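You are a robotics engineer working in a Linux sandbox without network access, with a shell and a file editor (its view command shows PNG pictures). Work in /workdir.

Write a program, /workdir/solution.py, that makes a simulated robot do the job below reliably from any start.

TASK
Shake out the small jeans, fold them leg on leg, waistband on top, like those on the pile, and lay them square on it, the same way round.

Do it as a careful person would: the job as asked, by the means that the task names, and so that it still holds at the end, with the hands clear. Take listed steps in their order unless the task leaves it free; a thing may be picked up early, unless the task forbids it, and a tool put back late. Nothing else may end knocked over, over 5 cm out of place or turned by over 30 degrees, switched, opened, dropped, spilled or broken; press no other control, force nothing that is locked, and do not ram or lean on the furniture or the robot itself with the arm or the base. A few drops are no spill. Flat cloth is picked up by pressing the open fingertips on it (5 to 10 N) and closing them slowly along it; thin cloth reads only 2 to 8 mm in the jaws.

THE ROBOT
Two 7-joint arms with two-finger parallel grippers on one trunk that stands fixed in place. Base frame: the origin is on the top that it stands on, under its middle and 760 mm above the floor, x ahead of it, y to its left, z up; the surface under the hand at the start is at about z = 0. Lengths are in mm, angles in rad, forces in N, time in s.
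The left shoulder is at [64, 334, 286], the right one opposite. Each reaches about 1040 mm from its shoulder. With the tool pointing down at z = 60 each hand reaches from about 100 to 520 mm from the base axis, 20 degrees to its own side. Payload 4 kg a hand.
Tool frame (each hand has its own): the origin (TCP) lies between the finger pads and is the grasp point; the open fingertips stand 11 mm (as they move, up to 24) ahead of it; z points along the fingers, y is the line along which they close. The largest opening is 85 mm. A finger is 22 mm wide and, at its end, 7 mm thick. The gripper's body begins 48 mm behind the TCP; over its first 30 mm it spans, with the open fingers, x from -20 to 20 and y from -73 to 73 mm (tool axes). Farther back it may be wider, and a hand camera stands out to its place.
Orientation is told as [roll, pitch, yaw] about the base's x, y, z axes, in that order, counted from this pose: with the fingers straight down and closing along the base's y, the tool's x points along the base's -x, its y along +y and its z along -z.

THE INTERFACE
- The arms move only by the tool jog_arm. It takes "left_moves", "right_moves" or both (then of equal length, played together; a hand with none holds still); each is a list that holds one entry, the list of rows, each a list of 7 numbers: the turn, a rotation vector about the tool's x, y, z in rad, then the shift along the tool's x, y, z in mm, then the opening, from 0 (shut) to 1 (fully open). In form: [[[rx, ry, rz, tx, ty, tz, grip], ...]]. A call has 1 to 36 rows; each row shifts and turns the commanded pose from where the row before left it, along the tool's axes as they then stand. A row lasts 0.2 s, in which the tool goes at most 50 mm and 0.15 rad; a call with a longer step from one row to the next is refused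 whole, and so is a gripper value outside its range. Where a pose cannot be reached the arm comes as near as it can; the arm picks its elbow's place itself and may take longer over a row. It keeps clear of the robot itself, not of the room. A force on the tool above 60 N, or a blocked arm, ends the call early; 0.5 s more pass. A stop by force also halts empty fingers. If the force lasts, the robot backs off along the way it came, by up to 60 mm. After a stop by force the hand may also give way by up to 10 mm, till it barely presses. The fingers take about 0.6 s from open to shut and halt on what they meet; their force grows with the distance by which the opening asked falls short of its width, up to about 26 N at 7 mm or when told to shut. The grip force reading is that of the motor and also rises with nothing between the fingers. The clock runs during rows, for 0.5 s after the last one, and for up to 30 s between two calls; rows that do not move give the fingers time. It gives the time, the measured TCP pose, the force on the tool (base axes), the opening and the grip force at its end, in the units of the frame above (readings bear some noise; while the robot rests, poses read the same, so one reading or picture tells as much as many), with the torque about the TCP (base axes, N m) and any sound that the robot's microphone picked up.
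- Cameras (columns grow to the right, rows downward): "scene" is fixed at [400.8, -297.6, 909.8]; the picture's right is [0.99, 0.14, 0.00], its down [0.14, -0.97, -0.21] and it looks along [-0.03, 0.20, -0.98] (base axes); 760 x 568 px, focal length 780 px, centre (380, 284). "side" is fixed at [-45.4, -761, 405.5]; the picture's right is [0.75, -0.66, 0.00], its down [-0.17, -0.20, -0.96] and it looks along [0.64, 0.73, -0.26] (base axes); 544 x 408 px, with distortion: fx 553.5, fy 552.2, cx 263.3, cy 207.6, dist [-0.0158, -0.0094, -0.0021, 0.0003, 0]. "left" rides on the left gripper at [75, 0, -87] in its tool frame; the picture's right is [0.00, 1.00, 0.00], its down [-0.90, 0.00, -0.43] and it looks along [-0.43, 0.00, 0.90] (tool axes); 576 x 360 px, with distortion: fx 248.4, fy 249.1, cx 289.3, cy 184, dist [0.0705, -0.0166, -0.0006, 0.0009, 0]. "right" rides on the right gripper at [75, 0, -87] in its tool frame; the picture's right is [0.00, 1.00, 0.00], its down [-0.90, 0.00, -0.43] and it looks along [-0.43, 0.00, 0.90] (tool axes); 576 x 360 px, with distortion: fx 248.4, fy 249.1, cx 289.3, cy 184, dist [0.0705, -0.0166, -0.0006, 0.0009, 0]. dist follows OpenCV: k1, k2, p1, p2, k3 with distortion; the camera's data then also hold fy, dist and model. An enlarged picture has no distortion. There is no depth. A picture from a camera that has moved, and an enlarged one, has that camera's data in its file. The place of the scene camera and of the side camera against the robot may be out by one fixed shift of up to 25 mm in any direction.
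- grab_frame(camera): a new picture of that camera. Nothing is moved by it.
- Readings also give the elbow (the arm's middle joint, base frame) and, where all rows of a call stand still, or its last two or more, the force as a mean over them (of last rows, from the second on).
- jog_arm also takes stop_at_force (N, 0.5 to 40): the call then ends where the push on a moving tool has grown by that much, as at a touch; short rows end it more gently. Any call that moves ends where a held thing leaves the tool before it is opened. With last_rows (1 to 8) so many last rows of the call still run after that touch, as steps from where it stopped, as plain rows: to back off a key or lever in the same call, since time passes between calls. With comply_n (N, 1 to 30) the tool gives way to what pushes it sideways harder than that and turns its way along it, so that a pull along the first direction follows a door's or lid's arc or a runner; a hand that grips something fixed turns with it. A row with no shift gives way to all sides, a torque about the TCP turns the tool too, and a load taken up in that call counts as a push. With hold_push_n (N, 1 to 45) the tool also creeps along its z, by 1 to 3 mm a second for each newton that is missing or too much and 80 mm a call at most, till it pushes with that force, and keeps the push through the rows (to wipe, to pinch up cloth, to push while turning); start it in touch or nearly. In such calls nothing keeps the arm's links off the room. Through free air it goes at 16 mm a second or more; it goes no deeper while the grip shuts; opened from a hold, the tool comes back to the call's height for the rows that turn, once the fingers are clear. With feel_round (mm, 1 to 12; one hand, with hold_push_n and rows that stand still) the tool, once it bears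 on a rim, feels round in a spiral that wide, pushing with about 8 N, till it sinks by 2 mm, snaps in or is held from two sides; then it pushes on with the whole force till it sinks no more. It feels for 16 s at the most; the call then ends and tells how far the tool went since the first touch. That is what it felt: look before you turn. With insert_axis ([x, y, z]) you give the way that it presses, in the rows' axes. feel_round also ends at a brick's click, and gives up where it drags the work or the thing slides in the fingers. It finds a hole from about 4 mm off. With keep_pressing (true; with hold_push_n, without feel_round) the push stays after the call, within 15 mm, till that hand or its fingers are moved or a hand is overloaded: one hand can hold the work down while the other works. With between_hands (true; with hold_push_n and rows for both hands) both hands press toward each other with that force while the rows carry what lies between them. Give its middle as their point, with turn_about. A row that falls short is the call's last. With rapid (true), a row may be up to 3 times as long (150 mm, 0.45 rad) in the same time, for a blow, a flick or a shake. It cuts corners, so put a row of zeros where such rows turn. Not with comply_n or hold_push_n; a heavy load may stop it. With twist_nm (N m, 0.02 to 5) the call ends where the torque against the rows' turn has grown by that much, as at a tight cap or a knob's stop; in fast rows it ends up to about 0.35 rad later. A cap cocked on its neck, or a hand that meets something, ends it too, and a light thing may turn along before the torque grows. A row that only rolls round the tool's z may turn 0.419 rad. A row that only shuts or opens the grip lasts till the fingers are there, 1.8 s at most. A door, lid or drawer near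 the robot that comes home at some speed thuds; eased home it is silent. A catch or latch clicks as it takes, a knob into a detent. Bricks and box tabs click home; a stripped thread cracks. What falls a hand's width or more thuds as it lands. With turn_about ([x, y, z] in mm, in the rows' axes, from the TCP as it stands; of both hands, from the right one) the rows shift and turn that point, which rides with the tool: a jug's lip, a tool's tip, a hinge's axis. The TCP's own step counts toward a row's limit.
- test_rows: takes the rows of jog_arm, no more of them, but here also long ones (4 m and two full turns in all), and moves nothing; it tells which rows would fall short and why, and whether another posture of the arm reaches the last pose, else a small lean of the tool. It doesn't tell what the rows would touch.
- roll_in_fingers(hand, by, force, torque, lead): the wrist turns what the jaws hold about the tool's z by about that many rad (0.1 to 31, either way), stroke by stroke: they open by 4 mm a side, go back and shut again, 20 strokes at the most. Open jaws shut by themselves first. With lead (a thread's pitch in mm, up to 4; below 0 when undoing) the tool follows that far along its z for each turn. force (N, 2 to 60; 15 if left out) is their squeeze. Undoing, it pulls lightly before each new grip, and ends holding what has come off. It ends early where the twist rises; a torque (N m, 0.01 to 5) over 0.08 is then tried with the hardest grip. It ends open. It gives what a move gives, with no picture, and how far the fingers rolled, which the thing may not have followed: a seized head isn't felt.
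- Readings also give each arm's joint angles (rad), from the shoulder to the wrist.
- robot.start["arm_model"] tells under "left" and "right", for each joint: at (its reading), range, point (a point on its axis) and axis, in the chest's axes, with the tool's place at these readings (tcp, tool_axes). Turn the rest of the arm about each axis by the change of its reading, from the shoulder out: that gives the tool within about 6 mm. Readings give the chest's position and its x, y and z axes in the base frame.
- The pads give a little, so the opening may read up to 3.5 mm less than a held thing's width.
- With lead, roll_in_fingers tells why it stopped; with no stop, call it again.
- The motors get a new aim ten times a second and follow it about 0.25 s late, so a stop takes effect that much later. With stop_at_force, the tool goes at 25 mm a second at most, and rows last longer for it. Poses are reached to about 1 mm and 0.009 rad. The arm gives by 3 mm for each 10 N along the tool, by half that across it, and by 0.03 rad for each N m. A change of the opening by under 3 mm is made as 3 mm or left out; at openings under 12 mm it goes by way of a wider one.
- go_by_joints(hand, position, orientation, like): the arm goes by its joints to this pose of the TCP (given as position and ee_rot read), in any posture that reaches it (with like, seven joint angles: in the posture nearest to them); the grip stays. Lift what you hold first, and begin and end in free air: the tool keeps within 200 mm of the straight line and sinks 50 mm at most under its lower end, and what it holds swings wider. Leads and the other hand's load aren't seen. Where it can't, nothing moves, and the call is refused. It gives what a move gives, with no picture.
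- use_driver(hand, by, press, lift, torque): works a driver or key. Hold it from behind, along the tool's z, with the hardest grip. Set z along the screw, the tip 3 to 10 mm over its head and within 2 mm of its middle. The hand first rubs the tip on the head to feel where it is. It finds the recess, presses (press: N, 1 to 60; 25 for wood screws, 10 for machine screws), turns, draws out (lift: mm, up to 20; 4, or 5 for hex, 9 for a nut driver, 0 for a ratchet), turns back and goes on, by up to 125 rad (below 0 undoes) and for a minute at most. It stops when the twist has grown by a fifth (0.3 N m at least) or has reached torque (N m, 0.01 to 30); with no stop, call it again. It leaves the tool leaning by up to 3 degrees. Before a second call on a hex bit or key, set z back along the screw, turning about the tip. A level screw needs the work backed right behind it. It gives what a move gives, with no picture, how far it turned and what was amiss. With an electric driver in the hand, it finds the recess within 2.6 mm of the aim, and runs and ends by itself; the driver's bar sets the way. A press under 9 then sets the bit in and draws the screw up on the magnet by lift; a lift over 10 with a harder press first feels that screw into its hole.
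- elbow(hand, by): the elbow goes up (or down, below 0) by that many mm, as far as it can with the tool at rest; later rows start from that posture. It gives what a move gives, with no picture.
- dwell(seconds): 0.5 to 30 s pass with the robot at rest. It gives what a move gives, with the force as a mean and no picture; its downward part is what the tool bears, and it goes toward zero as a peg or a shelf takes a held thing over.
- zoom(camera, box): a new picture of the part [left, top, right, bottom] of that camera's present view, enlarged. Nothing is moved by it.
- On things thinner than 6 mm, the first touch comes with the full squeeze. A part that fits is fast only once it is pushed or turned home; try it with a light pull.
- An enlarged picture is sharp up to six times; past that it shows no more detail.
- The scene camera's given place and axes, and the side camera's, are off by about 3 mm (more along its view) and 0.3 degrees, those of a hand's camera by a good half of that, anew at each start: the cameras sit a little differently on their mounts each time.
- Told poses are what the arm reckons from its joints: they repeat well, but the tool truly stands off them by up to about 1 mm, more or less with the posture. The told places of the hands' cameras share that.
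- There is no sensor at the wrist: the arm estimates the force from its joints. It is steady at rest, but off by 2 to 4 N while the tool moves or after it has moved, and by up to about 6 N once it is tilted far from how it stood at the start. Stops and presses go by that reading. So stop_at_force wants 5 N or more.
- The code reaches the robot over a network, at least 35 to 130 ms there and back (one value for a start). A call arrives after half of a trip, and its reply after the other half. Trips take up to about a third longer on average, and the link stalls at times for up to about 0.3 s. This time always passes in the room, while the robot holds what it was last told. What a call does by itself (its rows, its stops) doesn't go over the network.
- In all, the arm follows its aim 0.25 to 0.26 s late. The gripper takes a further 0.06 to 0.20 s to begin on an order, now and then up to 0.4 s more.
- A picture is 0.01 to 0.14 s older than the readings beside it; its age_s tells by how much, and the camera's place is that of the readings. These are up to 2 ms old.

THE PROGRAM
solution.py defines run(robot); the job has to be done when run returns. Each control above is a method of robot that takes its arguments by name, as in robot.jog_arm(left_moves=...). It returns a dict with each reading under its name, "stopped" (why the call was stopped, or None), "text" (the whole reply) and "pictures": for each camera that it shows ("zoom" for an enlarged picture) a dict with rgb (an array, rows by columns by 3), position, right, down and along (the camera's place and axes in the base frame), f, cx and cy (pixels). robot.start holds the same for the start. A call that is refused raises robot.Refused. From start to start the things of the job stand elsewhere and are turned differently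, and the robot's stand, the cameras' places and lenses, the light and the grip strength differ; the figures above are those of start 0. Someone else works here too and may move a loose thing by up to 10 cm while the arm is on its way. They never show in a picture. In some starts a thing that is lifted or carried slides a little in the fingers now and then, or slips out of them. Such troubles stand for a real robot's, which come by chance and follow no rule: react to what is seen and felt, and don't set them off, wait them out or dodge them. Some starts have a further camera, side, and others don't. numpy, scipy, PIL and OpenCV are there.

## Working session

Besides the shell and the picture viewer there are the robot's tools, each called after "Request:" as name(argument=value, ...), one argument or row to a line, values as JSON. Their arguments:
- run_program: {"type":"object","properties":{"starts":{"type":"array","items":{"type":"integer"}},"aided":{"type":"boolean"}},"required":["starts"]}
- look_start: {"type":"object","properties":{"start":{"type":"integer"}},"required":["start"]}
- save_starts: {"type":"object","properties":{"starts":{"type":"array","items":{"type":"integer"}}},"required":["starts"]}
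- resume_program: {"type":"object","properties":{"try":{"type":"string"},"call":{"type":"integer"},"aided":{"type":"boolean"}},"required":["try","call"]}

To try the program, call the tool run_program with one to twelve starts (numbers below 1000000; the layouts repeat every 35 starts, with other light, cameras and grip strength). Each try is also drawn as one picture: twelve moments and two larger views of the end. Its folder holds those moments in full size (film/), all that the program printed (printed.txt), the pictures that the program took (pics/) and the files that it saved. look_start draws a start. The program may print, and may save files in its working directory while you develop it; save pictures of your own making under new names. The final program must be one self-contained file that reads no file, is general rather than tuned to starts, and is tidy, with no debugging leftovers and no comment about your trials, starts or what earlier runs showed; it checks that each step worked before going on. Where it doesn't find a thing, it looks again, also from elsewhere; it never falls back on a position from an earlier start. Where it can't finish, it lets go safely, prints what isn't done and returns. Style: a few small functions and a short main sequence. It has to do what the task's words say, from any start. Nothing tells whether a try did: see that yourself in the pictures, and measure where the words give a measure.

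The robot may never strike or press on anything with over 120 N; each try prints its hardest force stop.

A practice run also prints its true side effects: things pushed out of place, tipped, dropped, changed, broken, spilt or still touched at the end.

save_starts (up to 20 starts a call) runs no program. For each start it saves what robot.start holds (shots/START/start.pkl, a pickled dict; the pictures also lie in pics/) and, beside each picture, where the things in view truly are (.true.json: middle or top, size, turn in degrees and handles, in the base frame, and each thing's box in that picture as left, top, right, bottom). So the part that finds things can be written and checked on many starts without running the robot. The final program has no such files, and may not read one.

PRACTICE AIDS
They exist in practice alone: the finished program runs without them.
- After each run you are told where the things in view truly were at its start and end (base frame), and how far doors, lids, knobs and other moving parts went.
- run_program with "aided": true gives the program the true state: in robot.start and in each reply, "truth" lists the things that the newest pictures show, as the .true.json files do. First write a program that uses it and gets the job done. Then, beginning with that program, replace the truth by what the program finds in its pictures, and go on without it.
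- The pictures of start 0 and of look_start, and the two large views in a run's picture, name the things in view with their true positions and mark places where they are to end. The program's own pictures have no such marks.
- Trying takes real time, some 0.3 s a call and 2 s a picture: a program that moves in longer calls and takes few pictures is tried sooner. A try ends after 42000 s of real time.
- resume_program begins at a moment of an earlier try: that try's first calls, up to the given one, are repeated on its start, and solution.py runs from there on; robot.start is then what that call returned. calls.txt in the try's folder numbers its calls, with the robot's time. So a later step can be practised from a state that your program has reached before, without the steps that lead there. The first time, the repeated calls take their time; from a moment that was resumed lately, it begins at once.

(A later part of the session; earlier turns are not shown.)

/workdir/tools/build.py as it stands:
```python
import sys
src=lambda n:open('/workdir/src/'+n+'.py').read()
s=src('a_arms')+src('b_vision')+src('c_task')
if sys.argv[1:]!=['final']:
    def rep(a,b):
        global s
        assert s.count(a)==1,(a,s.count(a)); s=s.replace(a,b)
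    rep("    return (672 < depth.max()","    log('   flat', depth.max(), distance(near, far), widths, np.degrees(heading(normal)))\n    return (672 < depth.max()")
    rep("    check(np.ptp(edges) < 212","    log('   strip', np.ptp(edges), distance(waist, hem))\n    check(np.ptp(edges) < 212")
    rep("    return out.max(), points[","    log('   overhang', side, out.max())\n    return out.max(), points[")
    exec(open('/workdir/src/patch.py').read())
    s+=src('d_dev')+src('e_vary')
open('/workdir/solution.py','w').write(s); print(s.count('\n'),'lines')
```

View /workdir/viz/a.png

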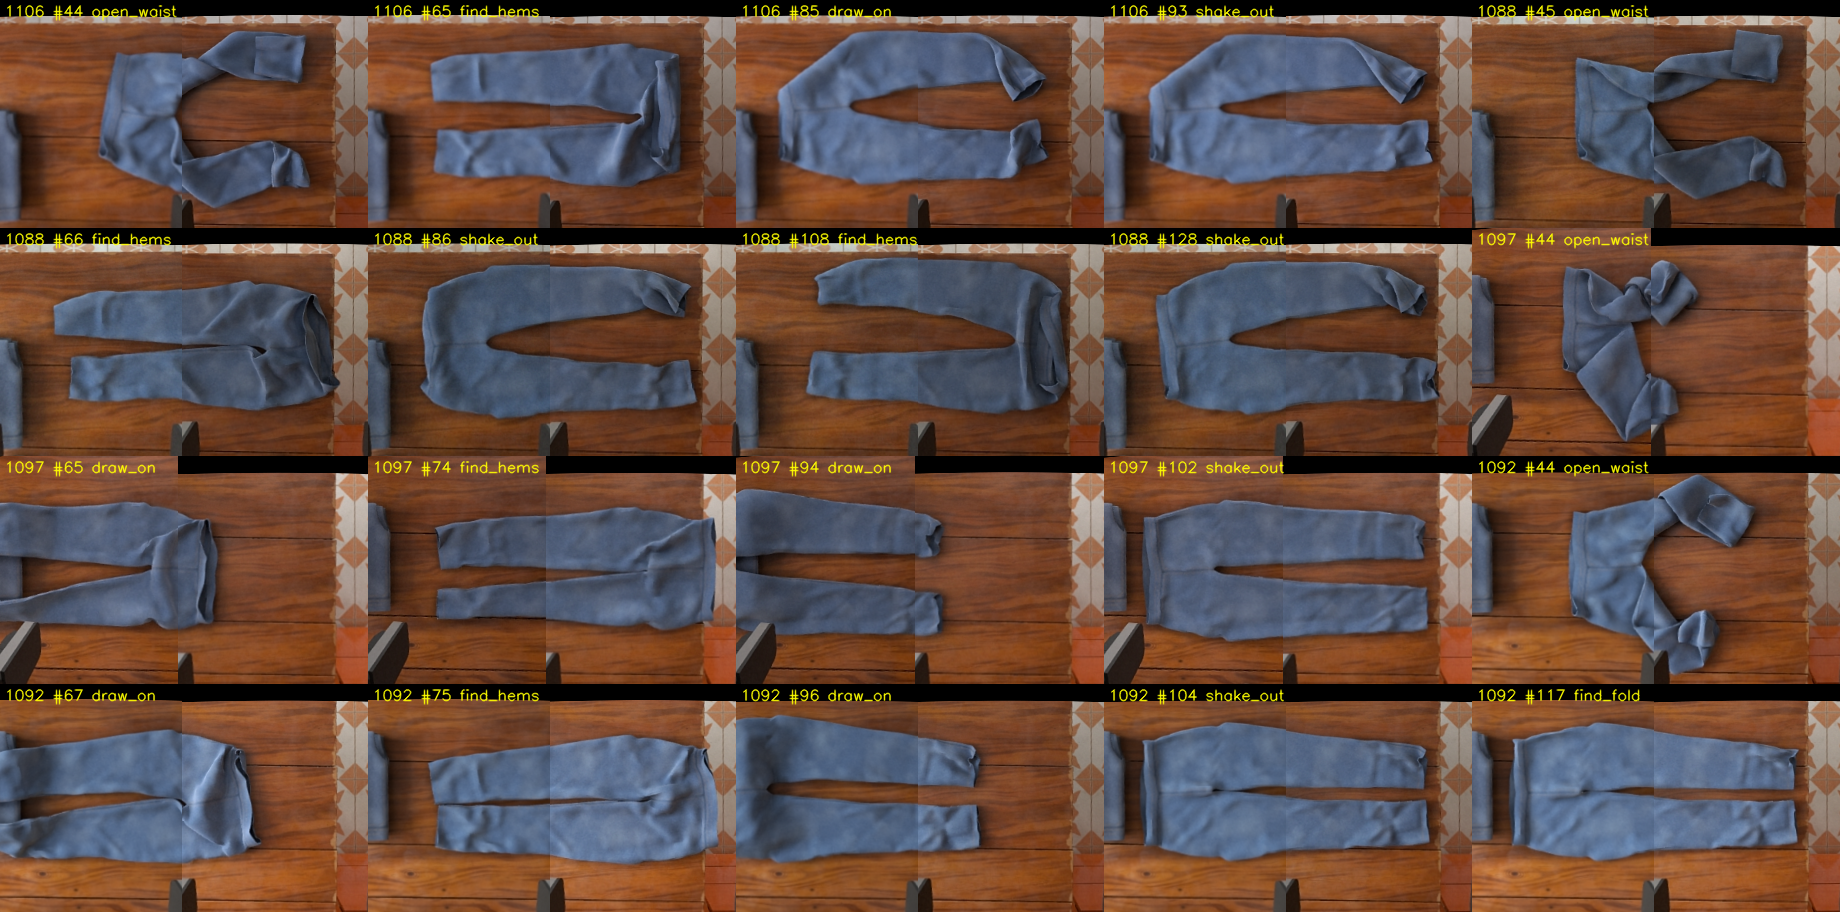

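```bash
cd /workdir; ls; wc -l src/*; cat src/c_task.py
```

```text
__pycache__
keep
pics
runs
shots
solution.py
src
start0
tools
var
viz
  347 src/a_arms.py
  183 src/b_vision.py
  562 src/c_task.py
   73 src/d_dev.py
   39 src/e_vary.py
    4 src/patch.py
 1208 total
# ---------------------------------------------------------------- handling cloth

PUSH = 7
LEFT_REACH = -468  # the least y at which the left hand can lay cloth down
WORKING_TIME = 900  # no new attempt is begun after that many seconds
PILE_SIDES = {'right': -Y, 'far': X, 'left': Y, 'near': -X}  # in the pile's own axes
HIP = 105  # how far below the waistband the far half is taken to be folded over
WAIST_PART = 358  # the length of jeans from the waistband to what lies on the middle of the pile
WAIST_X = -112  # where the waistband is to end, along the pile


def touch(arms, spots, gap, wishes=None, z=4, slope=0):
    """Presses open fingertips on the cloth. spots: hand -> (place, line of closing)."""
    poses = pinch_poses(spots, z, wishes or {}, slope)
    arms.move(480, True, **{h: [p._replace(at=raised(p.at, z + 100), gap=gap)] for h, p in poses.items()})
    arms.move(240, True, **{h: [Pose(raised(p.at, z + 2 + 11 * np.sin(norm(p.lean))))] for h, p in poses.items()})
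    arms.rest(4, spots, hold_push_n=PUSH)


def pinch(arms, edges, gap, inset, one_sided=False, wishes=None, z=4):
    """Pinches cloth by its edges (hand -> point, way into the cloth). One-sided, the inner finger keeps its place."""
    touch(arms, {h: (at + inset * way, way) for h, (at, way) in edges.items()}, gap, wishes, z)
    gaps = np.r_[np.linspace(gap, 0, int(np.ceil(gap / 7)) + 1)[1:], 0, 0]
    shifts = one_sided * (gap - np.maximum(gaps, 6)) / 2
    arms.play({h: [arms.pose(h)._replace(at=arms.pose(h).at + shift * raised(way), gap=g) for g, shift in zip(gaps, shifts)]
               for h, (_, way) in edges.items()}, hold_push_n=PUSH)


def lift_clear(arms, hands):
    arms.move(300, **{h: [arms.shifted(h, 50 * UP), arms.shifted(h, 110 * UP)._replace(gap=FULL)] for h in hands})


def release(arms, hands):
    arms.play({h: [arms.pose(h)._replace(gap=50)] for h in hands})
    lift_clear(arms, hands)


def stroke_out(arms, ways, gap, length, rise=0):
    """Lets go of edges that curl up into the jaws: the finger behind stays put, then strokes them out along the ways."""
    arms.play({h: [arms.pose(h)._replace(gap=14)] for h in ways})
    keys = {}
    for hand, way in ways.items():
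        line = arms.turn(hand).apply((0, 1, 0))
        aside = raised((gap / 2 - 7) * abs(line[:2] @ way) * way, (gap / 2 + 7) * abs(line[2]))
        keys[hand] = [arms.shifted(hand, aside)._replace(gap=gap), arms.shifted(hand, aside + raised(length * way, rise))]
    arms.move(70, **keys)
    lift_clear(arms, ways)


def beyond(pile, points):
    """How far points lie outside the pile."""
    return (np.abs((points - pile.centre) @ pile_axes(pile).T) - pile.half).max(-1)


def clear_inset(pile, edges, gap, inset):
    """An inset, no less than the one given, at which the open fingers miss the pile."""
    insets = np.arange(inset, inset + 60, 3)
    clear = np.all([beyond(pile, at + insets[:, None] * way) > gap / 2 + 35 for at, way in edges.values()], 0)
    check(clear.any(), 'the jeans lie against the pile')
    return insets[clear][0]


def take(arms, pile, find, gap, inset, one_sided=False, z=4):
    """Pinches the edges that find() gives and lifts them a little; after a miss, looks again and pinches deeper."""
    for deeper in (0, 8, 16):
        edges = find(arms, pile)
        pinch(arms, edges, gap, clear_inset(pile, edges, gap, inset + deeper), one_sided, z=z)
        if all(map(arms.holds, edges)):
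            try:
                return arms.move(240, **{h: [arms.shifted(h, 40 * UP)] for h in edges})
            except Trouble as trouble:
                print('Pinching again:', trouble)
        release(arms, edges)
    raise Trouble('the fingers do not catch the cloth')


def park(arms):
    for hand in HANDS:
        with suppress(arms.robot.Refused):
            arms.swing(hand, look_pose(hand, np.array([450, 330 * SIDE[hand]])))


def put_down(arms, pile):
    """Trails whatever hangs from the hands along the free part of the table, lets go and takes the hands away."""
    hanging = [h for h in HANDS if arms.holds(h) and arms.pose(h).at[2] > 100]
    start, end = pile.centre[1] - 230, max(pile.centre[1] - 720, -430)
    keys = {h: [look_pose(h, np.array([450, (start + end) / 2 + 520 * SIDE[h]]))] for h in HANDS}
    for hand in hanging:
        x = lane(pile) + (105 * SIDE[hand] if len(hanging) == 2 else 30)
        height = max(arms.pose(hand).at[2], 300)
        keys[hand] = [Pose((x, start, height), None, UPRIGHT), Pose((x, start - 130, height * .8)), Pose((x, end, 50))]
    with suppress(Trouble, arms.robot.Refused):
        if hanging:
            arms.move(260, **keys)
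    with suppress(Trouble, arms.robot.Refused):
        arms.play({h: [arms.pose(h)._replace(gap=FULL)] * 2 for h in HANDS})
        low = {h: [arms.shifted(h, 130 * UP)] for h in HANDS if arms.pose(h).at[2] < 200}
        if low:
            arms.move(240, **low)
    park(arms)


# ---------------------------------------------------------------- looking

def above(pile):
    """The spot from which the left hand sees the pile best."""
    return np.maximum(pile.centre + 50 * X, (340, -np.inf))


def find_pile(arms, spots):
    """Looks for the pile from the given spots in turn, then closely from above it."""
    for spot in spots:
        picture, = arms.look(left=np.array(spot))
        pile = pile_in(picture)
        if pile:
            picture, = arms.look(360, left=above(pile))
            pile = pile_in(picture)
        if pile:
            turned = stitching(picture, pile, 1) > 2 * max(stitching(picture, pile, -1), .04)
            return pile._replace(along=-pile.along) if turned else pile
    raise Trouble('the pile is not in sight')


def follow_pile(arms, pile):
    """The pile as it stands now."""
    seen = pile_in(arms.look(360, left=above(pile))[0]) or pile
    return seen._replace(along=seen.along * np.sign(seen.along @ pile.along))


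def lane(pile):
    """The x of the line beside the pile along which the jeans are laid out."""
    return min(pile.centre[0] + 125, 400)


def look_along(arms, pile, x):
    """Both hands' pictures of the table beside the pile, along the line at x."""
    return arms.look(left=np.array([x + 35, pile.centre[1] - 250]), right=np.array([x + 35, pile.centre[1] - 740]))


def scan(arms, pile, z=6, x=None):
    """The jeans as they lie along the lane, or along another x."""
    return denim_in(look_along(arms, pile, x or lane(pile)), z, pile)[0]


def find_loose_end(arms, pile):
    tip, way = loose_end(scan(arms, pile, 15, max(scan(arms, pile)[:, 0].mean(), 350)))
    arms.look(left=np.array([450, max(tip[1], 0) + 330]))
    return {'right': (tip + 25 * way, left_of(unit(outward('right', tip))))}


def find_far_leg(arms, pile):
    points = scan(arms, pile)
    corner = points[np.argmax(points @ (X / 2 - Y))]
    return {'right': (points[distance(points, corner) < 110].mean(0), Y)}


def find_tail(arms, pile):
    """The end of the leg that trails behind the right hand."""
    y = arms.pose('right').at[1]
    end, way = leg_end(denim_in(arms.look(left=np.array([480, y + 300])), 6, pile)[0], Y)
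    check(end[1] > y + 180, 'no leg trails on the table')
    return {'left': (end, -way)}


def find_waist(arms, pile, again):
    """Where to pinch the waistband: by its corners; when it is taken again, clear of a hip that lies turned over."""
    points = scan(arms, pile)
    check(waist_open(points), 'the waistband does not lie open')
    normal, near, far = waist_edge(points, Y)
    hips = spans(points, (near + far) / 2, -normal, [130])[0] * (-1, 1) - distance(near, far) / 2
    inward = np.where(hips == hips.min(), 62, 28) if again and hips.min() < 12 else (38, 38)
    across = toward(near, far)
    return {'right': (near + inward[0] * across, -normal), 'left': (far - inward[1] * across, -normal)}


def find_hems(arms, pile):
    points = scan(arms, pile)
    depth = points[:, 1].max() - points[:, 1]
    band = points[(depth > 150) & (depth < 230), 0]
    check(len(band) and np.ptp(band) > 170, 'the legs do not lie side by side')
    side = np.sign(points[:, 0] - (band.min() + band.max()) / 2)
    ends = {h: leg_end(points[(side == SIDE[h]) & (depth < 300)], Y) for h in HANDS}
    check(abs(ends['left'][0] - ends['right'][0])[1] < 120, 'the legs do not lie side by side')
    return {h: (end, -way) for h, (end, way) in ends.items()}


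def lies_flat(points):
    """Whether a patch has the length and, all along, the width of jeans that lie open, waist toward the pile."""
    normal, near, far = waist_edge(points, Y)
    depth = ((near + far) / 2 - points) @ normal
    least = {30: 243, 100: 278, 160: 284, 380: 267, 460: 244, 540: 220, 620: 160}
    widths = np.array([(np.abs(depth - station - .5) < 10).sum() * CELL ** 2 / 20 for station in least])
    return (672 < depth.max() < 745 and 244 < distance(near, far) < 280 and bulge(points, near, far) < 22
            and all(widths > list(least.values())))


def find_fold(arms, pile):
    """For each hand, a point on the outer seam of the far leg and its match on the near leg."""
    points = scan(arms, pile)
    check(lies_flat(points), 'the jeans do not lie flat')
    normal, near, far = waist_edge(points, Y)
    middle, across = (near + far) / 2, left_of(-normal)
    goal, start = middle - HIP * normal + spans(points, middle, -normal, [HIP]).T * across
    near_hem, far_hem = (points[np.argmax(points @ (side * across - normal))] for side in (-1, 1))
    hem = far_hem + 25 * toward(far_hem, start)
    return {'left': (start, goal), 'right': (hem, goal + distance(start, hem) * toward(goal, near_hem))}


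def find_strip(arms, pile):
    """The middles of the waistband and of the hems, once the jeans are folded leg on leg."""
    points = scan(arms, pile, 10)
    waist, hem = (leg_end(points, way)[0] for way in (Y, -Y))
    check(665 < distance(waist, hem) < 760, 'the legs do not lie on each other')
    edges = spans(points, waist, toward(waist, hem), np.arange(20, 660, 20))
    check(np.ptp(edges) < 212, 'the legs do not lie on each other')
    return waist, hem


def overhang(arms, pile, side):
    """Looks down one side of the pile: how far cloth sticks out, the points that stick out most, and the picture."""
    spot = pile.centre + (side * pile.half + (60 * abs(side[1]), 0)) @ pile_axes(pile)
    picture, = arms.look(400, left=np.maximum(spot, (220, -np.inf)))
    points = min(denim_in([picture], PILE_TOP + 25), key=lambda patch: distance(patch.mean(0), pile.centre))
    out = (points - pile.centre) @ (side @ pile_axes(pile)) - abs(side @ pile.half)
    return out.max(), points[out > out.max() - 10], picture


# ---------------------------------------------------------------- the steps

def past_shoulder(y, z):
    """The least x at which the right hand gets past its own shoulder."""
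    x0, y0, _ = SHOULDER['right']
    return x0 + np.sqrt(max(min(z / 2, 310) ** 2 - (y - y0) ** 2, 0))


def sway(arms):
    """Swings both hands to and fro."""
    rest = {h: arms.pose(h) for h in HANDS}
    rows = [rest]
    for offset in [(0, -135, 0), (0, 0, 0)] * 4:
        row = {h: pose._replace(at=pose.at + offset) for h, pose in rest.items()}
        for hand, other in (HANDS[::-1], HANDS) * any(offset):
            row[hand] = eased(hand, row[hand], posture(other, *row[other][:3])[0])
        for hand, last in rows[-1].items():
            step = row[hand].lean - last.lean
            row[hand] = row[hand]._replace(lean=last.lean + step * min(1, .42 / norm(step)[0]))
        rows.append(row)
    arms.play({h: [row[h] for row in rows[1:]] for h in HANDS}, rapid=True)


def flick(arms):
    """Snaps the cloth up and down from the wrists."""
    rows = {}
    for hand in HANDS:
        rest = arms.pose(hand)
        lean = rest.lean * (1 + .22 / norm(rest.lean))
        rise = TOOL * (tool_axes(rest.yaw, lean)[1] - tool_axes(rest.yaw, rest.lean)[1])
        rows[hand] = [rest._replace(at=rest.at + rise, lean=lean), rest] * 6
    arms.play(rows, rapid=True)


def shake_and_lay(arms, pile, half, length, start, lower=20):
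    """Shakes the jeans, which hang that long, with the hands side by side; lays them along the lane from y = start on.

    High up, the hands tip about the edge that they hold, and the left one stays that much lower.
    A dip onto the table stops the swinging.
    """
    def along_lane(hand, y, z, tip):
        yaw = np.pi * np.round(arms.pose(hand).yaw / np.pi)
        at = np.array([max(lane(pile), past_shoulder(y, z) + half) + half * SIDE[hand], y, z])
        if hand == 'right':
            return Pose(at, yaw, 1.1 * tip * Y - .35 * (1 - tip) * (z > 100) * X)
        return Pose(at - lower * tip * UP, yaw + .45 * tip, 1.6 * tip * unit(.45 - np.pi / 2))

    def through(speed, *places):
        arms.move(speed, **{h: [along_lane(h, *place) for place in places] for h in HANDS})

    check(all(map(arms.holds, HANDS)), 'the jeans slipped from a hand')
    beside, end = pile.centre[1] - 105, max(start - length - 15, LEFT_REACH)
    top = length + PILE_TOP * (start > beside)
    arms.move(350, **{h: [arms.shifted(h, 100 * UP * (arms.pose(h).at[2] < 200)), along_lane(h, beside, length + 95, 1),
                          along_lane(h, max(start, beside), length + 95, 1)] for h in HANDS})
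    sway(arms)
    flick(arms)
    through(220, (start, top - 90, 1))
    arms.rest(3)
    through(120, (start, top + 45, 1))
    bend, last = np.array([start - 165, top - 75, .6]), np.array([end + 60, max(length - start + end + 70, 60), 0])
    for path in ([(start - 70, top - 5, .87), bend, (bend + last) / 2 * (1, 1, .5)], [last, (end, 12, 0)]):
        through(220, *path)
        arms.raise_elbow('right')


def trail(arms, pile, height):
    """Hangs the jeans from the right hand and lowers them on the move, till the lowest leg trails on the table."""
    y = min(-420, pile.centre[1] - 560)
    for z in (height, 765):
        top = np.array([410, y + 480, z])
        way = outward('right', top)
        arms.move(400, right=[arms.shifted('right', 160 * UP * (z == height)), Pose(top, way, 1.9 * unit(way))],
                  left=[Pose(), look_pose('left', np.array([450, 400]))])
        arms.rest(3, ['right'])
        arms.move(200, right=[Pose(top - (0, 130, 50)), Pose(top - (0, 480, 235), 0., 1.42 * unit(-.7))],
                  left=[Pose(), look_pose('left', np.array([480, y + 300]))])
        with suppress(Trouble):
            return find_tail(arms, pile)
    raise Trouble('no leg trails on the table')


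def open_waist(arms, pile):
    """Takes one end of the jeans, then the leg that hangs lowest as well, and lays them out by these two.

    While the waistband does not fall open, begins again with that leg, which is held higher up and so hangs less long.
    """
    for find, less in [(find_loose_end, 0)] + [(find_far_leg, 50)] * 2:
        take(arms, pile, find, 60, 0, z=8)
        trail(arms, pile, 1065 - 2 * less)
        take(arms, pile, find_tail, 50, 125)
        arms.move(350, right=[Pose((540, arms.pose('right').at[1] + 190, 770 - less), 0., 1.3 * X)],
                  left=[arms.shifted('left', raised(60 * Y, 170))])
        shake_and_lay(arms, pile, 130, 625 - less, pile.centre[1] - 160, 70 - less)
        release(arms, HANDS)
        with suppress(Trouble):
            if waist_open(scan(arms, pile)):
                return
        print('Trailing again: the waistband does not lie open')
    raise Trouble('the waistband does not fall open')


def shortfall(pile, slight):
    """By how much the left hand fails to lay the whole jeans beside the pile; 0 if that is slight."""
    short = LEFT_REACH + 830 - pile.centre[1]
    return short if short > slight else 0


def draw_on(arms, pile, inset, length):
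    """Presses the open fingers on the end of the jeans and slides them off the pile and away from it."""
    cloth = np.vstack(denim_in(look_along(arms, pile, lane(pile)), 6))
    touch(arms, {'right': (astride(cloth, np.array([lane(pile), LEFT_REACH + inset])), X)}, FULL)
    now = arms.pose('right')
    steps = np.linspace(0, length, int(length / 20) + 2)[1:]
    arms.play({'right': [now._replace(at=now.at - (0, y, 0)) for y in steps]}, hold_push_n=10)
    lift_clear(arms, ['right'])


def lay_by_waist(arms, pile, again):
    """Lays the jeans out with the hems beside the pile. One hand draws them on where two cannot reach."""
    take(arms, pile, partial(find_waist, again=again), 50, 23)
    short, apart = shortfall(pile, 60), distance(*(arms.pose(h).at for h in HANDS))
    shake_and_lay(arms, pile, apart / 2 - 2, 660, pile.centre[1] - 155 + short)
    release(arms, HANDS)
    if short:
        draw_on(arms, pile, 50, short + 45)


def lay_by_hems(arms, pile):
    """Lays the jeans out likewise with the waistband beside the pile."""
    take(arms, pile, find_hems, 44, 9, one_sided=True)
    short = shortfall(pile, 30)
    shake_and_lay(arms, pile, 75 if short else 105, 690, pile.centre[1] - 125 + short)
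    stroke_out(arms, {h: -Y for h in HANDS}, 40, 30)
    if short:
        draw_on(arms, pile, 22, short + 10)


def shake_out(arms, pile):
    """Shakes the jeans by the waistband, which untwists the legs, then by the hems, until they lie flat."""
    for again in (False, True, True):
        lay_by_waist(arms, pile, again)
        lay_by_hems(arms, pile)
        if lies_flat(scan(arms, pile)):
            return
        print('Shaking again: the jeans do not lie flat')
    raise Trouble('the jeans do not come to lie flat')


def fold_legs(arms, pile):
    """Turns the far leg over onto the near one."""
    ends = {}

    def edges(*_):
        ends.update(find_fold(arms, pile))
        return {h: (start, toward(start, goal)) for h, (start, goal) in ends.items()}

    take(arms, pile, edges, 44, 9, one_sided=True)
    keys = {}
    for hand, (edge, goal) in ends.items():
        way, start = toward(edge, goal), arms.pose(hand).at[:2]
        end = goal - ((start - edge) @ way - {'left': 12, 'right': 4}[hand]) * way
        reach = distance(start, goal) / 2
        keys[hand] = [Pose(raised(start + .7 * reach * way, .8 * reach - 10)),
                      Pose(raised(end - .7 * reach * way, .8 * reach + 5), None, UPRIGHT), Pose(raised(end, 18))]
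    arms.move(160, **keys)
    stroke_out(arms, {h: toward(*ends[h]) for h in HANDS}, 40, 28)


def lift_strip(arms, pile):
    """Takes the folded jeans by both ends, through all layers.

    Tells their length, the way from hems to waistband, how far from its end each hand holds them, and how it pinched.
    """
    lean = -np.clip((distance(pile.centre, SHOULDER['right'][:2]) - 580) / 330, 0, .7) * X
    for hem_inset in (32, 55, 72):
        waist, hem = find_strip(arms, pile)
        way = toward(hem, waist)
        inset = {'left': clear_inset(pile, {'left': (waist, -way)}, 80, 52), 'right': hem_inset}
        pinch(arms, {'left': (waist - inset['left'] * way, -way), 'right': (hem + hem_inset * way, way)}, 80, 0, True,
              {'right': lean}, 8)
        pinched = {h: arms.pose(h) for h in HANDS}
        if all(map(arms.holds, HANDS)):
            arms.move(240, **{h: [arms.shifted(h, raised(-SIDE[h] * 150 * way, 200))] for h in HANDS})
            if not left_behind(arms.picture('right'), hem, way) and arms.now['left_grip_width'] > 5.8:
                return distance(waist, hem), way, {h: inset[h] + 40 for h in HANDS}, pinched
            arms.move(200, **{h: [pose._replace(at=pose.at + 15 * UP)] for h, pose in pinched.items()})
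        print('Pinching again: the fingers have not caught all layers')
        stroke_out(arms, {h: SIDE[h] * way for h in HANDS}, 45, 60)
    raise Trouble('the fingers do not catch both legs')


def on_pile(pile, x, y, z):
    return raised(pile.centre + (x, y) @ pile_axes(pile), PILE_TOP + z)


def stack(arms, pile, length, way, held, pinched):
    """Lowers the middle of the strip onto the pile, then folds the hems in and the waistband over them."""
    def hanging(hand, reach, drop=0):
        """Where a hand holds its half of the strip over the pile, reach away from the strip's middle."""
        return on_pile(pile, 12 + SIDE[hand] * reach, -2 - drift[hand], height[hand] - drop)

    slack = {'left': WAIST_PART - held['left'], 'right': length - WAIST_PART - 10 - held['right']}
    reach = {h: 48 * np.arcsinh(slack[h] / 48) for h in HANDS}
    height = {h: np.hypot(slack[h], 48) - 48 for h in HANDS}
    turn = wrap(heading(pile.along) - heading(way))
    lean = {h: norm(pinched[h].lean) * unit(heading(pinched[h].lean) + turn) for h in HANDS}
    middle, drift = sum(arms.pose(h).at[:2] for h in HANDS) / 2, dict.fromkeys(HANDS, 0)
    arms.move(240, **{h: [Pose(raised(middle + SIDE[h] * reach[h] * way, height[h] + 115)),
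                          Pose(raised((middle + pile.centre) / 2 + SIDE[h] * reach[h] * unit(heading(way) + turn / 2),
                                      height[h] + 115), pinched[h].yaw + turn / 2),
                          Pose(hanging(h, reach[h], -37), pinched[h].yaw + turn, lean[h])] for h in HANDS})
    drift = {h: 40 * (arms.pose(h).lean - lean[h]) @ left_of(pile.along) for h in HANDS}
    arms.play({h: [arms.pose(h)._replace(at=hanging(h, reach[h], -37))] * 5 for h in HANDS})
    arms.move(120, left=[Pose(hanging('left', reach['left'])), Pose(hanging('left', 185, 75))],
              right=[Pose(hanging('right', reach['right'])), Pose(hanging('right', reach['right'], 65))])
    arms.move(140, right=[Pose(on_pile(pile, length - WAIST_PART - 281 - held['right'], -2, 26))])
    stroke_out(arms, {'right': pile.along}, 40, 80)
    arms.move(400, right=[look_pose('right', pile.centre + 60 * X - 290 * Y)])
    end = on_pile(pile, WAIST_X + held['left'], -10, 38)
    arms.move(140, left=[Pose(on_pile(pile, 100, -7, height['left'] - 45)), Pose(end)])
    room = distance(end[:2], SHOULDER['left'][:2]) - 135
    finish(arms, stroke_out, {'left': -pile.along}, 60, np.clip(room, 40, 78), 10)


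def finish(arms, touch_up, *details):
    """Gives the jeans on the pile a finishing touch. One that is cut short does no harm: the hand just comes away."""
    try:
        touch_up(arms, *details)
    except Trouble as trouble:
        print('A finishing touch was cut short:', trouble)
        arms.move(240, left=[arms.shifted('left', (25, 0, 120))._replace(gap=FULL)])


def iron(arms, pile, x):
    """Pins the top layer down at x with one finger, while the other strokes it toward the waistband."""
    touch(arms, {'left': (on_pile(pile, x, -5, 0)[:2], -pile.along)}, 8, z=PILE_TOP + 18, slope=.17)
    pinned, line = arms.pose('left'), arms.turn('left').apply((0, 1, 0))
    line *= np.sign(line[2])
    arms.play({'left': [pinned._replace(at=pinned.at + (gap - 8) / 2 * line, gap=gap) for gap in np.linspace(15, FULL, 8)]})
    lift_clear(arms, ['left'])


def press(arms, pile, x, by=0):
    """Presses the top layer down across the pile at x, and slides it by so much toward its fold."""
    touch(arms, {'left': (on_pile(pile, x, -5, 0)[:2], left_of(pile.along))}, 70, z=PILE_TOP + 30)
    if by:
        now = arms.pose('left')
        arms.play({'left': [now._replace(at=now.at + raised(step * pile.along))
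                            for step in np.linspace(0, by, int(by / 6) + 2)[1:]]}, hold_push_n=5)
    lift_clear(arms, ['left'])


def nudge(arms, pile, side, out, points):
    """Pushes the points that stick out back over one side of the pile, with the flanks of the fingers."""
    way = side @ pile_axes(pile)
    aside = (points - pile.centre) @ left_of(way)
    edge = pile.centre + (abs(side @ pile.half) + 11) * way + (aside.min() + aside.max()) / 2 * left_of(way)
    pose = pinch_poses({'left': (edge + (out + 16) * way, left_of(way))}, PILE_TOP, {'left': -.1 * way})['left']
    check(norm(pose.lean) < .45, 'the hand does not reach that side of the pile')
    arms.move(480, True, left=[pose._replace(at=raised(pose.at, PILE_TOP + 110), gap=np.clip(np.ptp(aside) - 40, 14, FULL))])
    arms.move(240, True, left=[Pose(raised(pose.at, PILE_TOP + 8))])
    arms.move(50, True, left=[Pose(raised(edge, PILE_TOP + 8))])
    arms.move(240, left=[arms.shifted('left', raised(25 * way)), arms.shifted('left', raised(25 * way, 110))])


def tidy(arms, pile):
    """Strokes the waistband flat and pushes in what sticks out, until the jeans lie smooth and square."""
    for touch_up, x in ((iron, 137), (iron, 92), (press, 24)):
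        finish(arms, touch_up, pile, WAIST_X + x)
    for rounds_left in range(4, -1, -1):
        seen = {name: overhang(arms, pile, side) for name, side in PILE_SIDES.items()}
        worst = max(seen, key=lambda name: seen[name][0])
        out, points, _ = seen[worst]
        square = out < (15 if rounds_left else 19)
        if square and rumpled(seen['right'][2], pile) < .5:
            return
        check(rounds_left and out < 75, 'the jeans do not lie smooth and square')
        if square:
            finish(arms, iron, pile, -10)
        elif worst == 'near' and rounds_left != 2:
            finish(arms, press, pile, -70, out)
        else:
            finish(arms, nudge, pile, PILE_SIDES[worst], out, points)


def loosen(arms, pile):
    """Lifts the jeans by their top layer, off the pile if they lie there, and trails them out so that they fall open."""
    for gap in (35, 50, 70):
        try:
            points = scan(arms, pile)
            check(len(points) * CELL ** 2 > 30000, 'the jeans lie on the pile')
            end, way = leg_end(points, Y)
            spot, z = end - clear_inset(pile, {'left': (end, -way)}, gap, 40) * way + 25 * left_of(way), 8
            arms.look(right=np.array([450, min(spot[1] - 450, -330)]))
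        except Trouble:
            spot, way, z = on_pile(pile, gap - 85, 0, 0)[:2], pile.along, PILE_TOP + 22
        with suppress(Trouble):
            pinch(arms, {'left': (spot, way)}, gap, 0, z=z)
            check(arms.holds('left'), 'the fingers do not catch the cloth')
            arms.move(300, left=[arms.shifted('left', 150 * UP), Pose((430, pile.centre[1] - 150, 850), 0.)],
                      right=[look_pose('right', np.array([450, pile.centre[1] - 740]))])
            return put_down(arms, pile)
        put_down(arms, pile)


def fold_and_stack(arms, pile):
    open_waist(arms, pile)
    shake_out(arms, pile)
    fold_legs(arms, pile)
    pile = follow_pile(arms, pile)
    stack(arms, pile, *lift_strip(arms, pile))
    tidy(arms, pile)


def run(robot):
    arms = Arms(robot)
    try:
        park(arms)
        pile = find_pile(arms, [(450, 330), (500, 80), (450, 550)])
        check(abs(pile.along[1]) < .5, 'both hands cannot reach a free stretch of table beside the pile')
    except (Trouble, robot.Refused) as trouble:
        return print('Not done, the jeans are not folded:', trouble)
    for attempt in range(8):
        try:
            if attempt:
                loosen(arms, pile)
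            fold_and_stack(arms, pile)
            return print('Done: the jeans lie folded on the pile.')
        except (Trouble, robot.Refused) as trouble:
            print('This attempt failed:', trouble)
            put_down(arms, pile)
        if arms.now['time_s'] > WORKING_TIME:
            break
    print('Not done: the jeans do not lie neatly folded on the pile.')
```

```bash
cd /workdir; cat src/a_arms.py; cat tools/build.sh
```

```text
"""Shakes out a pair of jeans, folds them leg on leg and stacks them on the pile."""
import re
from collections import namedtuple
from contextlib import suppress
from functools import partial

import cv2
import numpy as np
from scipy.optimize import minimize
from scipy.spatial.transform import Rotation

HANDS = ('left', 'right')
SIDE = {'left': 1, 'right': -1}
SHOULDER = {h: np.array([60., 330 * SIDE[h], 286]) for h in HANDS}
UPPER_ARM, FOREARM, TOOL = 421., 314., 330.
ELBOW_ROOM = {'left': 185, 'right': 70}  # how far an elbow may swing out behind its shoulder
POSTS = np.array([[0, 0, 45, 2000], [60, 330, 52, 330], [60, -330, 52, 330]])  # x, y, radius, height
RADII = np.array([25, 38, 38, 48, 30, 50, 48, 45, 45, 50, 50])  # balls along an arm, from the fingers on
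DOWN = np.diag([-1., 1, -1])
UP = np.array([0, 0, 1.])
X, Y = np.eye(2)
UPRIGHT = np.zeros(2)
FULL = 85.
LEANS = np.array([(x, y) for x in np.arange(-10, 11) for y in np.arange(-10, 11) if np.hypot(x, y) < 10.5]) * .2

# A pose of a hand. at: the point between the fingertips; yaw: heading of its camera side; lean: level
# vector toward which the fingers are tipped, by its length in rad; gap: opening. None is "as before".
Pose = namedtuple('Pose', 'at yaw lean gap', defaults=(None,) * 4)


class Trouble(Exception):
    """A step did not work."""


def check(condition, trouble):
    if not condition:
        raise Trouble(trouble)


# ---------------------------------------------------------------- geometry

def unit(angle):
    return np.stack([np.cos(angle), np.sin(angle)], -1)


def heading(v):
    return np.arctan2(v[..., 1], v[..., 0])


def wrap(angle):
    return (angle + np.pi) % (2 * np.pi) - np.pi


def norm(v):
    return np.linalg.norm(v, axis=-1, keepdims=True) + 1e-9


def distance(a, b):
    return np.linalg.norm(a - b, axis=-1)


def toward(a, b):
    return (b - a) / norm(b - a)


def dot(a, b):
    return (a * b).sum(-1, keepdims=True)


def left_of(v):
    return np.stack([-v[..., 1], v[..., 0]], -1)


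def raised(xy, z=0.):
    xy = np.asarray(xy, float)
    return np.concatenate([xy, np.broadcast_to(z, xy[..., :1].shape)], -1)


def tool_axes(yaw, lean):
    """The tool's x and z axes."""
    tilt = norm(lean)
    way, ahead = raised(lean / tilt), raised(unit(yaw))
    x = ahead + dot(ahead, way) * ((np.cos(tilt) - 1) * way + np.sin(tilt) * UP)
    return x, np.sin(tilt) * way - np.cos(tilt) * UP


def rotation(yaw, lean):
    x, z = tool_axes(yaw, lean)
    return Rotation.from_matrix(np.stack([x, np.cross(z, x), z], -1))


def outward(hand, at):
    return heading(at[..., :2] - SHOULDER[hand][:2])


# ---------------------------------------------------------------- arm model

def tip_reach(gap):
    """How far the fingertips stand ahead of the TCP."""
    return 11 + 57 * (np.sqrt(1 - (gap / 114 - .1045) ** 2) - .7675)


def tcp(pose):
    return pose.at - tip_reach(pose.gap) * tool_axes(pose.yaw, pose.lean)[1]


def posture(hand, at, yaw, lean):
    """Balls that stand for the arm, and the summed squares of how far (mm) it is past its limits."""
    x, z = tool_axes(yaw, lean)
    y = np.cross(z, x)
    wrist = at - TOOL * z
    far = norm(wrist - SHOULDER[hand])
    way = (wrist - SHOULDER[hand]) / far
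    side = np.cross(UP, way)
    off_axis = norm(side) * far
    side = side / norm(side)
    along = np.clip((far ** 2 + UPPER_ARM ** 2 - FOREARM ** 2) / (2 * far), -UPPER_ARM, UPPER_ARM)
    elbow = SHOULDER[hand] + along * way + np.sqrt(UPPER_ARM ** 2 - along ** 2) * np.cross(way, side)
    fore = (wrist - elbow) / norm(wrist - elbow)
    hinge = np.cross(fore, z)
    bend = np.arctan2(norm(hinge), dot(fore, z))
    roll = np.arctan2(norm(np.cross(side, hinge)), dot(side, hinge))
    spin = np.arctan2(norm(np.cross(y, hinge)), -dot(y, hinge))
    balls = np.stack([at - 30 * z, at - 85 * z + 35 * y, at - 85 * z - 35 * y, at - 170 * z, at - 108 * z + 75 * x,
                      at - 230 * z + 20 * x, wrist, wrist - 105 * fore, wrist - 210 * fore, elbow,
                      (elbow + SHOULDER[hand]) / 2], -2)
    aside = distance(balls[..., :8, None, :2], POSTS[:, :2])
    above = np.maximum(balls[..., :8, None, 2] - POSTS[:, 3], 0)
    into_posts = RADII[:8, None] + POSTS[:, 2] + 28 - np.hypot(aside, above)
    behind = dot(elbow - SHOULDER[hand], np.cross(UP, side))
    excess = np.concatenate([
        far - 700, 275 - far, 130 - off_axis, -wrist[..., :1], behind - ELBOW_ROOM[hand], 300 * (bend - 1.85),
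        300 * (.4 - bend), 300 * (roll - 2.1), 300 * (spin - 2.5), RADII[1:] + 8 - balls[..., 1:, 2],
        into_posts.max(-1)], -1)
    return balls, (np.maximum(excess, 0) ** 2).sum(-1)


def crowding(one, other):
    """The same measure for two arms that come too near each other."""
    gaps = distance(one[..., :, None, :], other[..., None, :, :]) - RADII[:, None] - RADII
    return (np.maximum(25 - gaps, 0) ** 2).sum((-1, -2))


def cheapest_chain(costs, first):
    """One of LEANS for each row of costs, so that costs and changes of lean are least in all."""
    change = 1500 * ((LEANS[:, None] - LEANS) ** 2).sum(-1)
    totals = [1500 * ((LEANS - first) ** 2).sum(-1) + costs[0]]
    for cost in costs[1:]:
        totals.append((totals[-1] + change).min(1) + cost)
    chain = [totals[-1].argmin()]
    for total in totals[-2::-1]:
        chain.append((total + change[chain[-1]]).argmin())
    return LEANS[chain[::-1]]


def settle_leans(at, yaw, wish, first, exact):
    """Leans along both hands' paths: smooth, near those wished, reachable and clear of each other."""
    probes = np.concatenate([np.zeros((1, 4)), 1e-5 * np.eye(4)]).reshape(5, 2, 1, 2)
    weight = np.full(wish.shape, 120.)
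    weight[exact, -1] = 2e4

    def strain(lean):
        arms = [posture(h, at[i], yaw[i], lean[..., i, :, :]) for i, h in enumerate(HANDS)]
        return arms[0][1] + arms[1][1] + crowding(arms[0][0], arms[1][0])

    def cost(flat):
        lean = flat.reshape(wish.shape)
        bad = strain(lean + probes)
        steps = np.diff(lean, axis=1, prepend=first[:, None])
        slope = (bad[1:] - bad[0]).reshape(2, 2, -1).transpose(0, 2, 1) / 1e-5
        slope += 2 * weight * (lean - wish) - 2 * 1500 * np.diff(steps, axis=1, append=0)
        return bad[0].sum() + (weight * (lean - wish) ** 2).sum() + 1500 * (steps ** 2).sum(), slope.ravel()

    def refined(guess):
        fit = minimize(cost, guess.ravel(), jac=True, method='L-BFGS-B', options={'maxiter': 70, 'ftol': 1e-5})
        lean = fit.x.reshape(wish.shape)
        lean[exact, -1] = wish[exact, -1]
        return lean, np.sqrt(strain(lean).max())

    best = refined(wish + (first - wish[:, 0])[:, None] * np.linspace(1, 0, wish.shape[1] + 1)[1:, None])
    if best[1] < 12:
        return best
    guess = best[0].copy()
    for i in (0, 1, 0):
        other = posture(HANDS[1 - i], at[1 - i], yaw[1 - i], guess[1 - i])[0]
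        balls, bad = posture(HANDS[i], at[i][:, None], yaw[i][:, None] + 0 * LEANS[:, 0], LEANS)
        off = (weight[i][:, None] * (LEANS - wish[i][:, None]) ** 2).sum(-1)
        guess[i] = cheapest_chain(bad + crowding(balls, other[:, None]) + off, first[i])
    return min(best, refined(guess), key=lambda found: found[1])


def pinch_poses(spots, z, wishes, slope=0):
    """Easiest poses at height z. spots: hand -> (place, line of closing), a line that rises by slope."""
    tilt, side = (grid.reshape(-1, 1) for grid in np.meshgrid(np.radians(np.arange(-48., 61, 3)), (1, -1)))
    poses, balls, cost = {}, [], 0
    for hand, (xy, across) in spots.items():
        ahead = side * left_of(across)
        twist, lean = wrap(heading(ahead) - outward(hand, xy)), tilt * ahead + slope * across
        yaw = outward(hand, xy) + twist
        arm, bad = posture(hand, np.array([[raised(xy, z)], [raised(xy, z + 100)]]), yaw, lean)
        cost = np.add.outer(cost, bad.sum(0) + 60 * distance(lean, wishes.get(hand, UPRIGHT)) ** 2 + 20 * twist ** 2)
        poses[hand] = [Pose(xy, *pair) for pair in zip(yaw, lean)]
        balls.append(arm[0])
    if len(spots) == 2:
        cost = cost + 2 * crowding(balls[0][:, None], balls[1])
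    return {hand: poses[hand][n] for hand, n in zip(spots, np.unravel_index(cost.argmin(), cost.shape))}


def eased(hand, pose, other=np.inf):
    """The pose with the least change of lean that brings it within easy reach and clear of the other arm's balls."""
    leans = pose.lean + LEANS / 2
    balls, cost = posture(hand, pose.at, np.full(len(leans), pose.yaw), leans)
    cost += 400 * distance(leans, pose.lean) ** 2 + crowding(balls, other + 0 * balls[0])
    return pose._replace(lean=leans[cost.argmin()])


def look_pose(hand, xy, z=450):
    """A pose whose camera looks down on xy."""
    return eased(hand, Pose(raised(xy - 56 * X, z), 0., .18 * X, FULL))


# ---------------------------------------------------------------- motion

class Arms:
    """Moves the hands and keeps the latest readings."""

    def __init__(self, robot):
        self.robot, self.now = robot, robot.start
        self.gap = {h: FULL for h in HANDS}

    def turn(self, hand):
        return Rotation.from_matrix(Rotation.from_euler('xyz', self.now[hand + '_ee_rot']).as_matrix() @ DOWN)

    def pose(self, hand):
        x, _, z = self.turn(hand).as_matrix().T
        at = self.now[hand + '_position'] + tip_reach(self.gap[hand]) * z
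        lean = z[:2] / norm(z[:2]) * np.arccos(np.clip(-z[2], -1, 1))
        yaw = heading(Rotation.from_rotvec(raised(left_of(lean))).apply(x))
        return Pose(at, outward(hand, at) + wrap(yaw - outward(hand, at)), lean, self.gap[hand])

    def shifted(self, hand, by):
        return Pose(self.pose(hand).at + by)

    def holds(self, hand):
        return self.gap[hand] == 0 and self.now[hand + '_grip_width'] > 1

    def picture(self, hand):
        return self.robot.grab_frame(camera=hand)['pictures'][hand]

    def rows(self, hand, path):
        at, turn, rows = self.now[hand + '_position'], self.turn(hand), []
        for pose in path:
            then = rotation(pose.yaw, pose.lean)
            rows.append([*(turn.inv() * then).as_rotvec().tolist(), *turn.inv().apply(tcp(pose) - at).tolist(),
                         float(pose.gap / FULL)])
            at, turn = tcp(pose), then
        return [rows]

    def play(self, paths, **options):
        """Runs paths (hand: list of poses, one a row). Goes on where only a fold has slipped from a grip."""
        holding = [h for h in HANDS if self.holds(h)]
        for _ in range(8):
            self.now = self.robot.jog_arm(**{h + '_moves': self.rows(h, paths[h][:36]) for h in paths}, **options)
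            stop = self.now['stopped']
            slip = re.search(r'row (\d+).*left the tool', stop or '')
            done = max(int(slip[1]) - 2, 0) if slip else 36
            self.gap.update({h: paths[h][:max(done, 1)][-1].gap for h in paths})
            check(slip or not stop, stop)
            check(all(self.holds(h) or self.gap[h] for h in holding), 'the jeans slipped from a hand')
            if not slip and 'hold_push_n' not in options:
                short = max(distance(self.pose(h).at, paths[h][:36][-1].at) for h in paths)
                check(short < 35, 'a hand did not get to its place')
            paths = {h: path[done:] for h, path in paths.items()}
            if not any(paths.values()):
                return
        raise Trouble('the jeans keep slipping')

    def rest(self, rows, hands=HANDS, **options):
        self.play({h: [self.pose(h)] * rows for h in hands}, **options)

    def plan(self, exact, keys):
        """Close-set poses of both hands through their key poses, as rows of seven numbers."""
        lines = [[np.hstack(self.pose(h))] for h in HANDS]
        for n in range(max(map(len, keys.values()))):
            for hand, line in zip(HANDS, lines):
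                key = (keys.get(hand, [])[n:] or [Pose()])[0]
                line.append(np.hstack([old if new is None else new for old, new in zip(np.split(line[-1], [3, 4, 6]), key)]))
        lines = np.array(lines)
        steps = np.diff(lines, axis=1)
        counts = np.ceil(np.maximum(norm(steps[..., :3]) / 60, norm(steps[..., 3:6]) / .25).max(0)[:, 0]).astype(int)
        fine = np.concatenate([lines[:, n, None] + steps[:, n, None] * np.arange(1, c + 1)[:, None] / c
                               for n, c in enumerate(counts)], 1)
        exact = np.array([exact or h not in keys for h in HANDS])
        fine[..., 4:6], self.strain = settle_leans(fine[..., :3], fine[..., 3], fine[..., 4:6], lines[:, 0, 4:6], exact)
        check(self.strain < 50, 'there is no clear way for the arms')
        return np.concatenate([lines[:, :1], fine], 1)

    def move(self, speed=220, exact=False, **keys):
        """Moves the hands through their key poses at up to speed mm/s; exact keeps the last lean as given."""
        fine = self.plan(exact, keys)
        steps = np.diff(fine, axis=1)
        turns = np.array([(r[:-1].inv() * r[1:]).magnitude() for r in (rotation(f[:, 3], f[:, 4:6]) for f in fine)])
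        shifts = norm(steps[..., :3])[..., 0] + 24 * turns
        rows = np.max([shifts / (speed / 5), turns / max(.13, speed / 1750), np.abs(steps[..., 6]) / 25], (0, 1))
        clock = np.r_[0, np.cumsum(rows + 1e-6)]
        ticks = np.linspace(0, clock[-1], int(np.ceil(clock[-1])) + 1)[1:]
        paths = {}
        for hand, line in zip(HANDS, fine):
            if hand in keys or np.abs(line - line[0]).max() > .06:
                table = np.stack([np.interp(ticks, clock, column) for column in line.T], 1)
                paths[hand] = [Pose(r[:3], r[3], r[4:6], r[6]) for r in table]
        self.play(paths, rapid=True)

    def raise_elbow(self, hand):
        """Brings an elbow that has drifted sideways back to the top, where the arm model has it."""
        top, elbow = posture(hand, *self.pose(hand)[:3])[0][9], self.now[hand + '_elbow']
        if distance(top, elbow) > 80:
            with suppress(self.robot.Refused):
                self.now = self.robot.elbow(hand=hand, by=float(max(top[2] - elbow[2], 0) + 20))

    def swing(self, hand, pose):
        """Goes to a pose by the joints, into the posture that the arm model expects."""
        pose = pose._replace(gap=self.gap[hand])
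        way = outward(hand, posture(hand, *pose[:3])[0][6])
        euler = Rotation.from_matrix(rotation(pose.yaw, pose.lean).as_matrix() @ DOWN).as_euler('xyz')
        like = SIDE[hand] * np.array([-way, 0, 0, 0, 0, 0, way - pose.yaw]) + [0, 0, 0, 1.6, 0, 1.2, 0]
        self.now = self.robot.go_by_joints(hand=hand, position=tcp(pose).tolist(), orientation=euler.tolist(),
                                           like=like.tolist())

    def look(self, z=450, **spots):
        """Pictures taken from above the given spots. The hands get there by the joints, or else by rows."""
        poses = {h: look_pose(h, xy, z) for h, xy in spots.items()}

        def away(margin=10):
            return [h for h in poses if distance(self.pose(h).at, poses[h].at) > margin]

        for by_rows in (False, True, False):
            for hand in away():
                with suppress(self.robot.Refused):
                    self.swing(hand, poses[hand])
            if by_rows and away():
                with suppress(Trouble):
                    self.move(400, True, **{h: [pose] for h, pose in poses.items()})
        check(not away(80), 'a camera does not get to its place')
        return [self.picture(h) for h in spots]


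#!/bin/bash
python3 /workdir/tools/build.py "$@"
```

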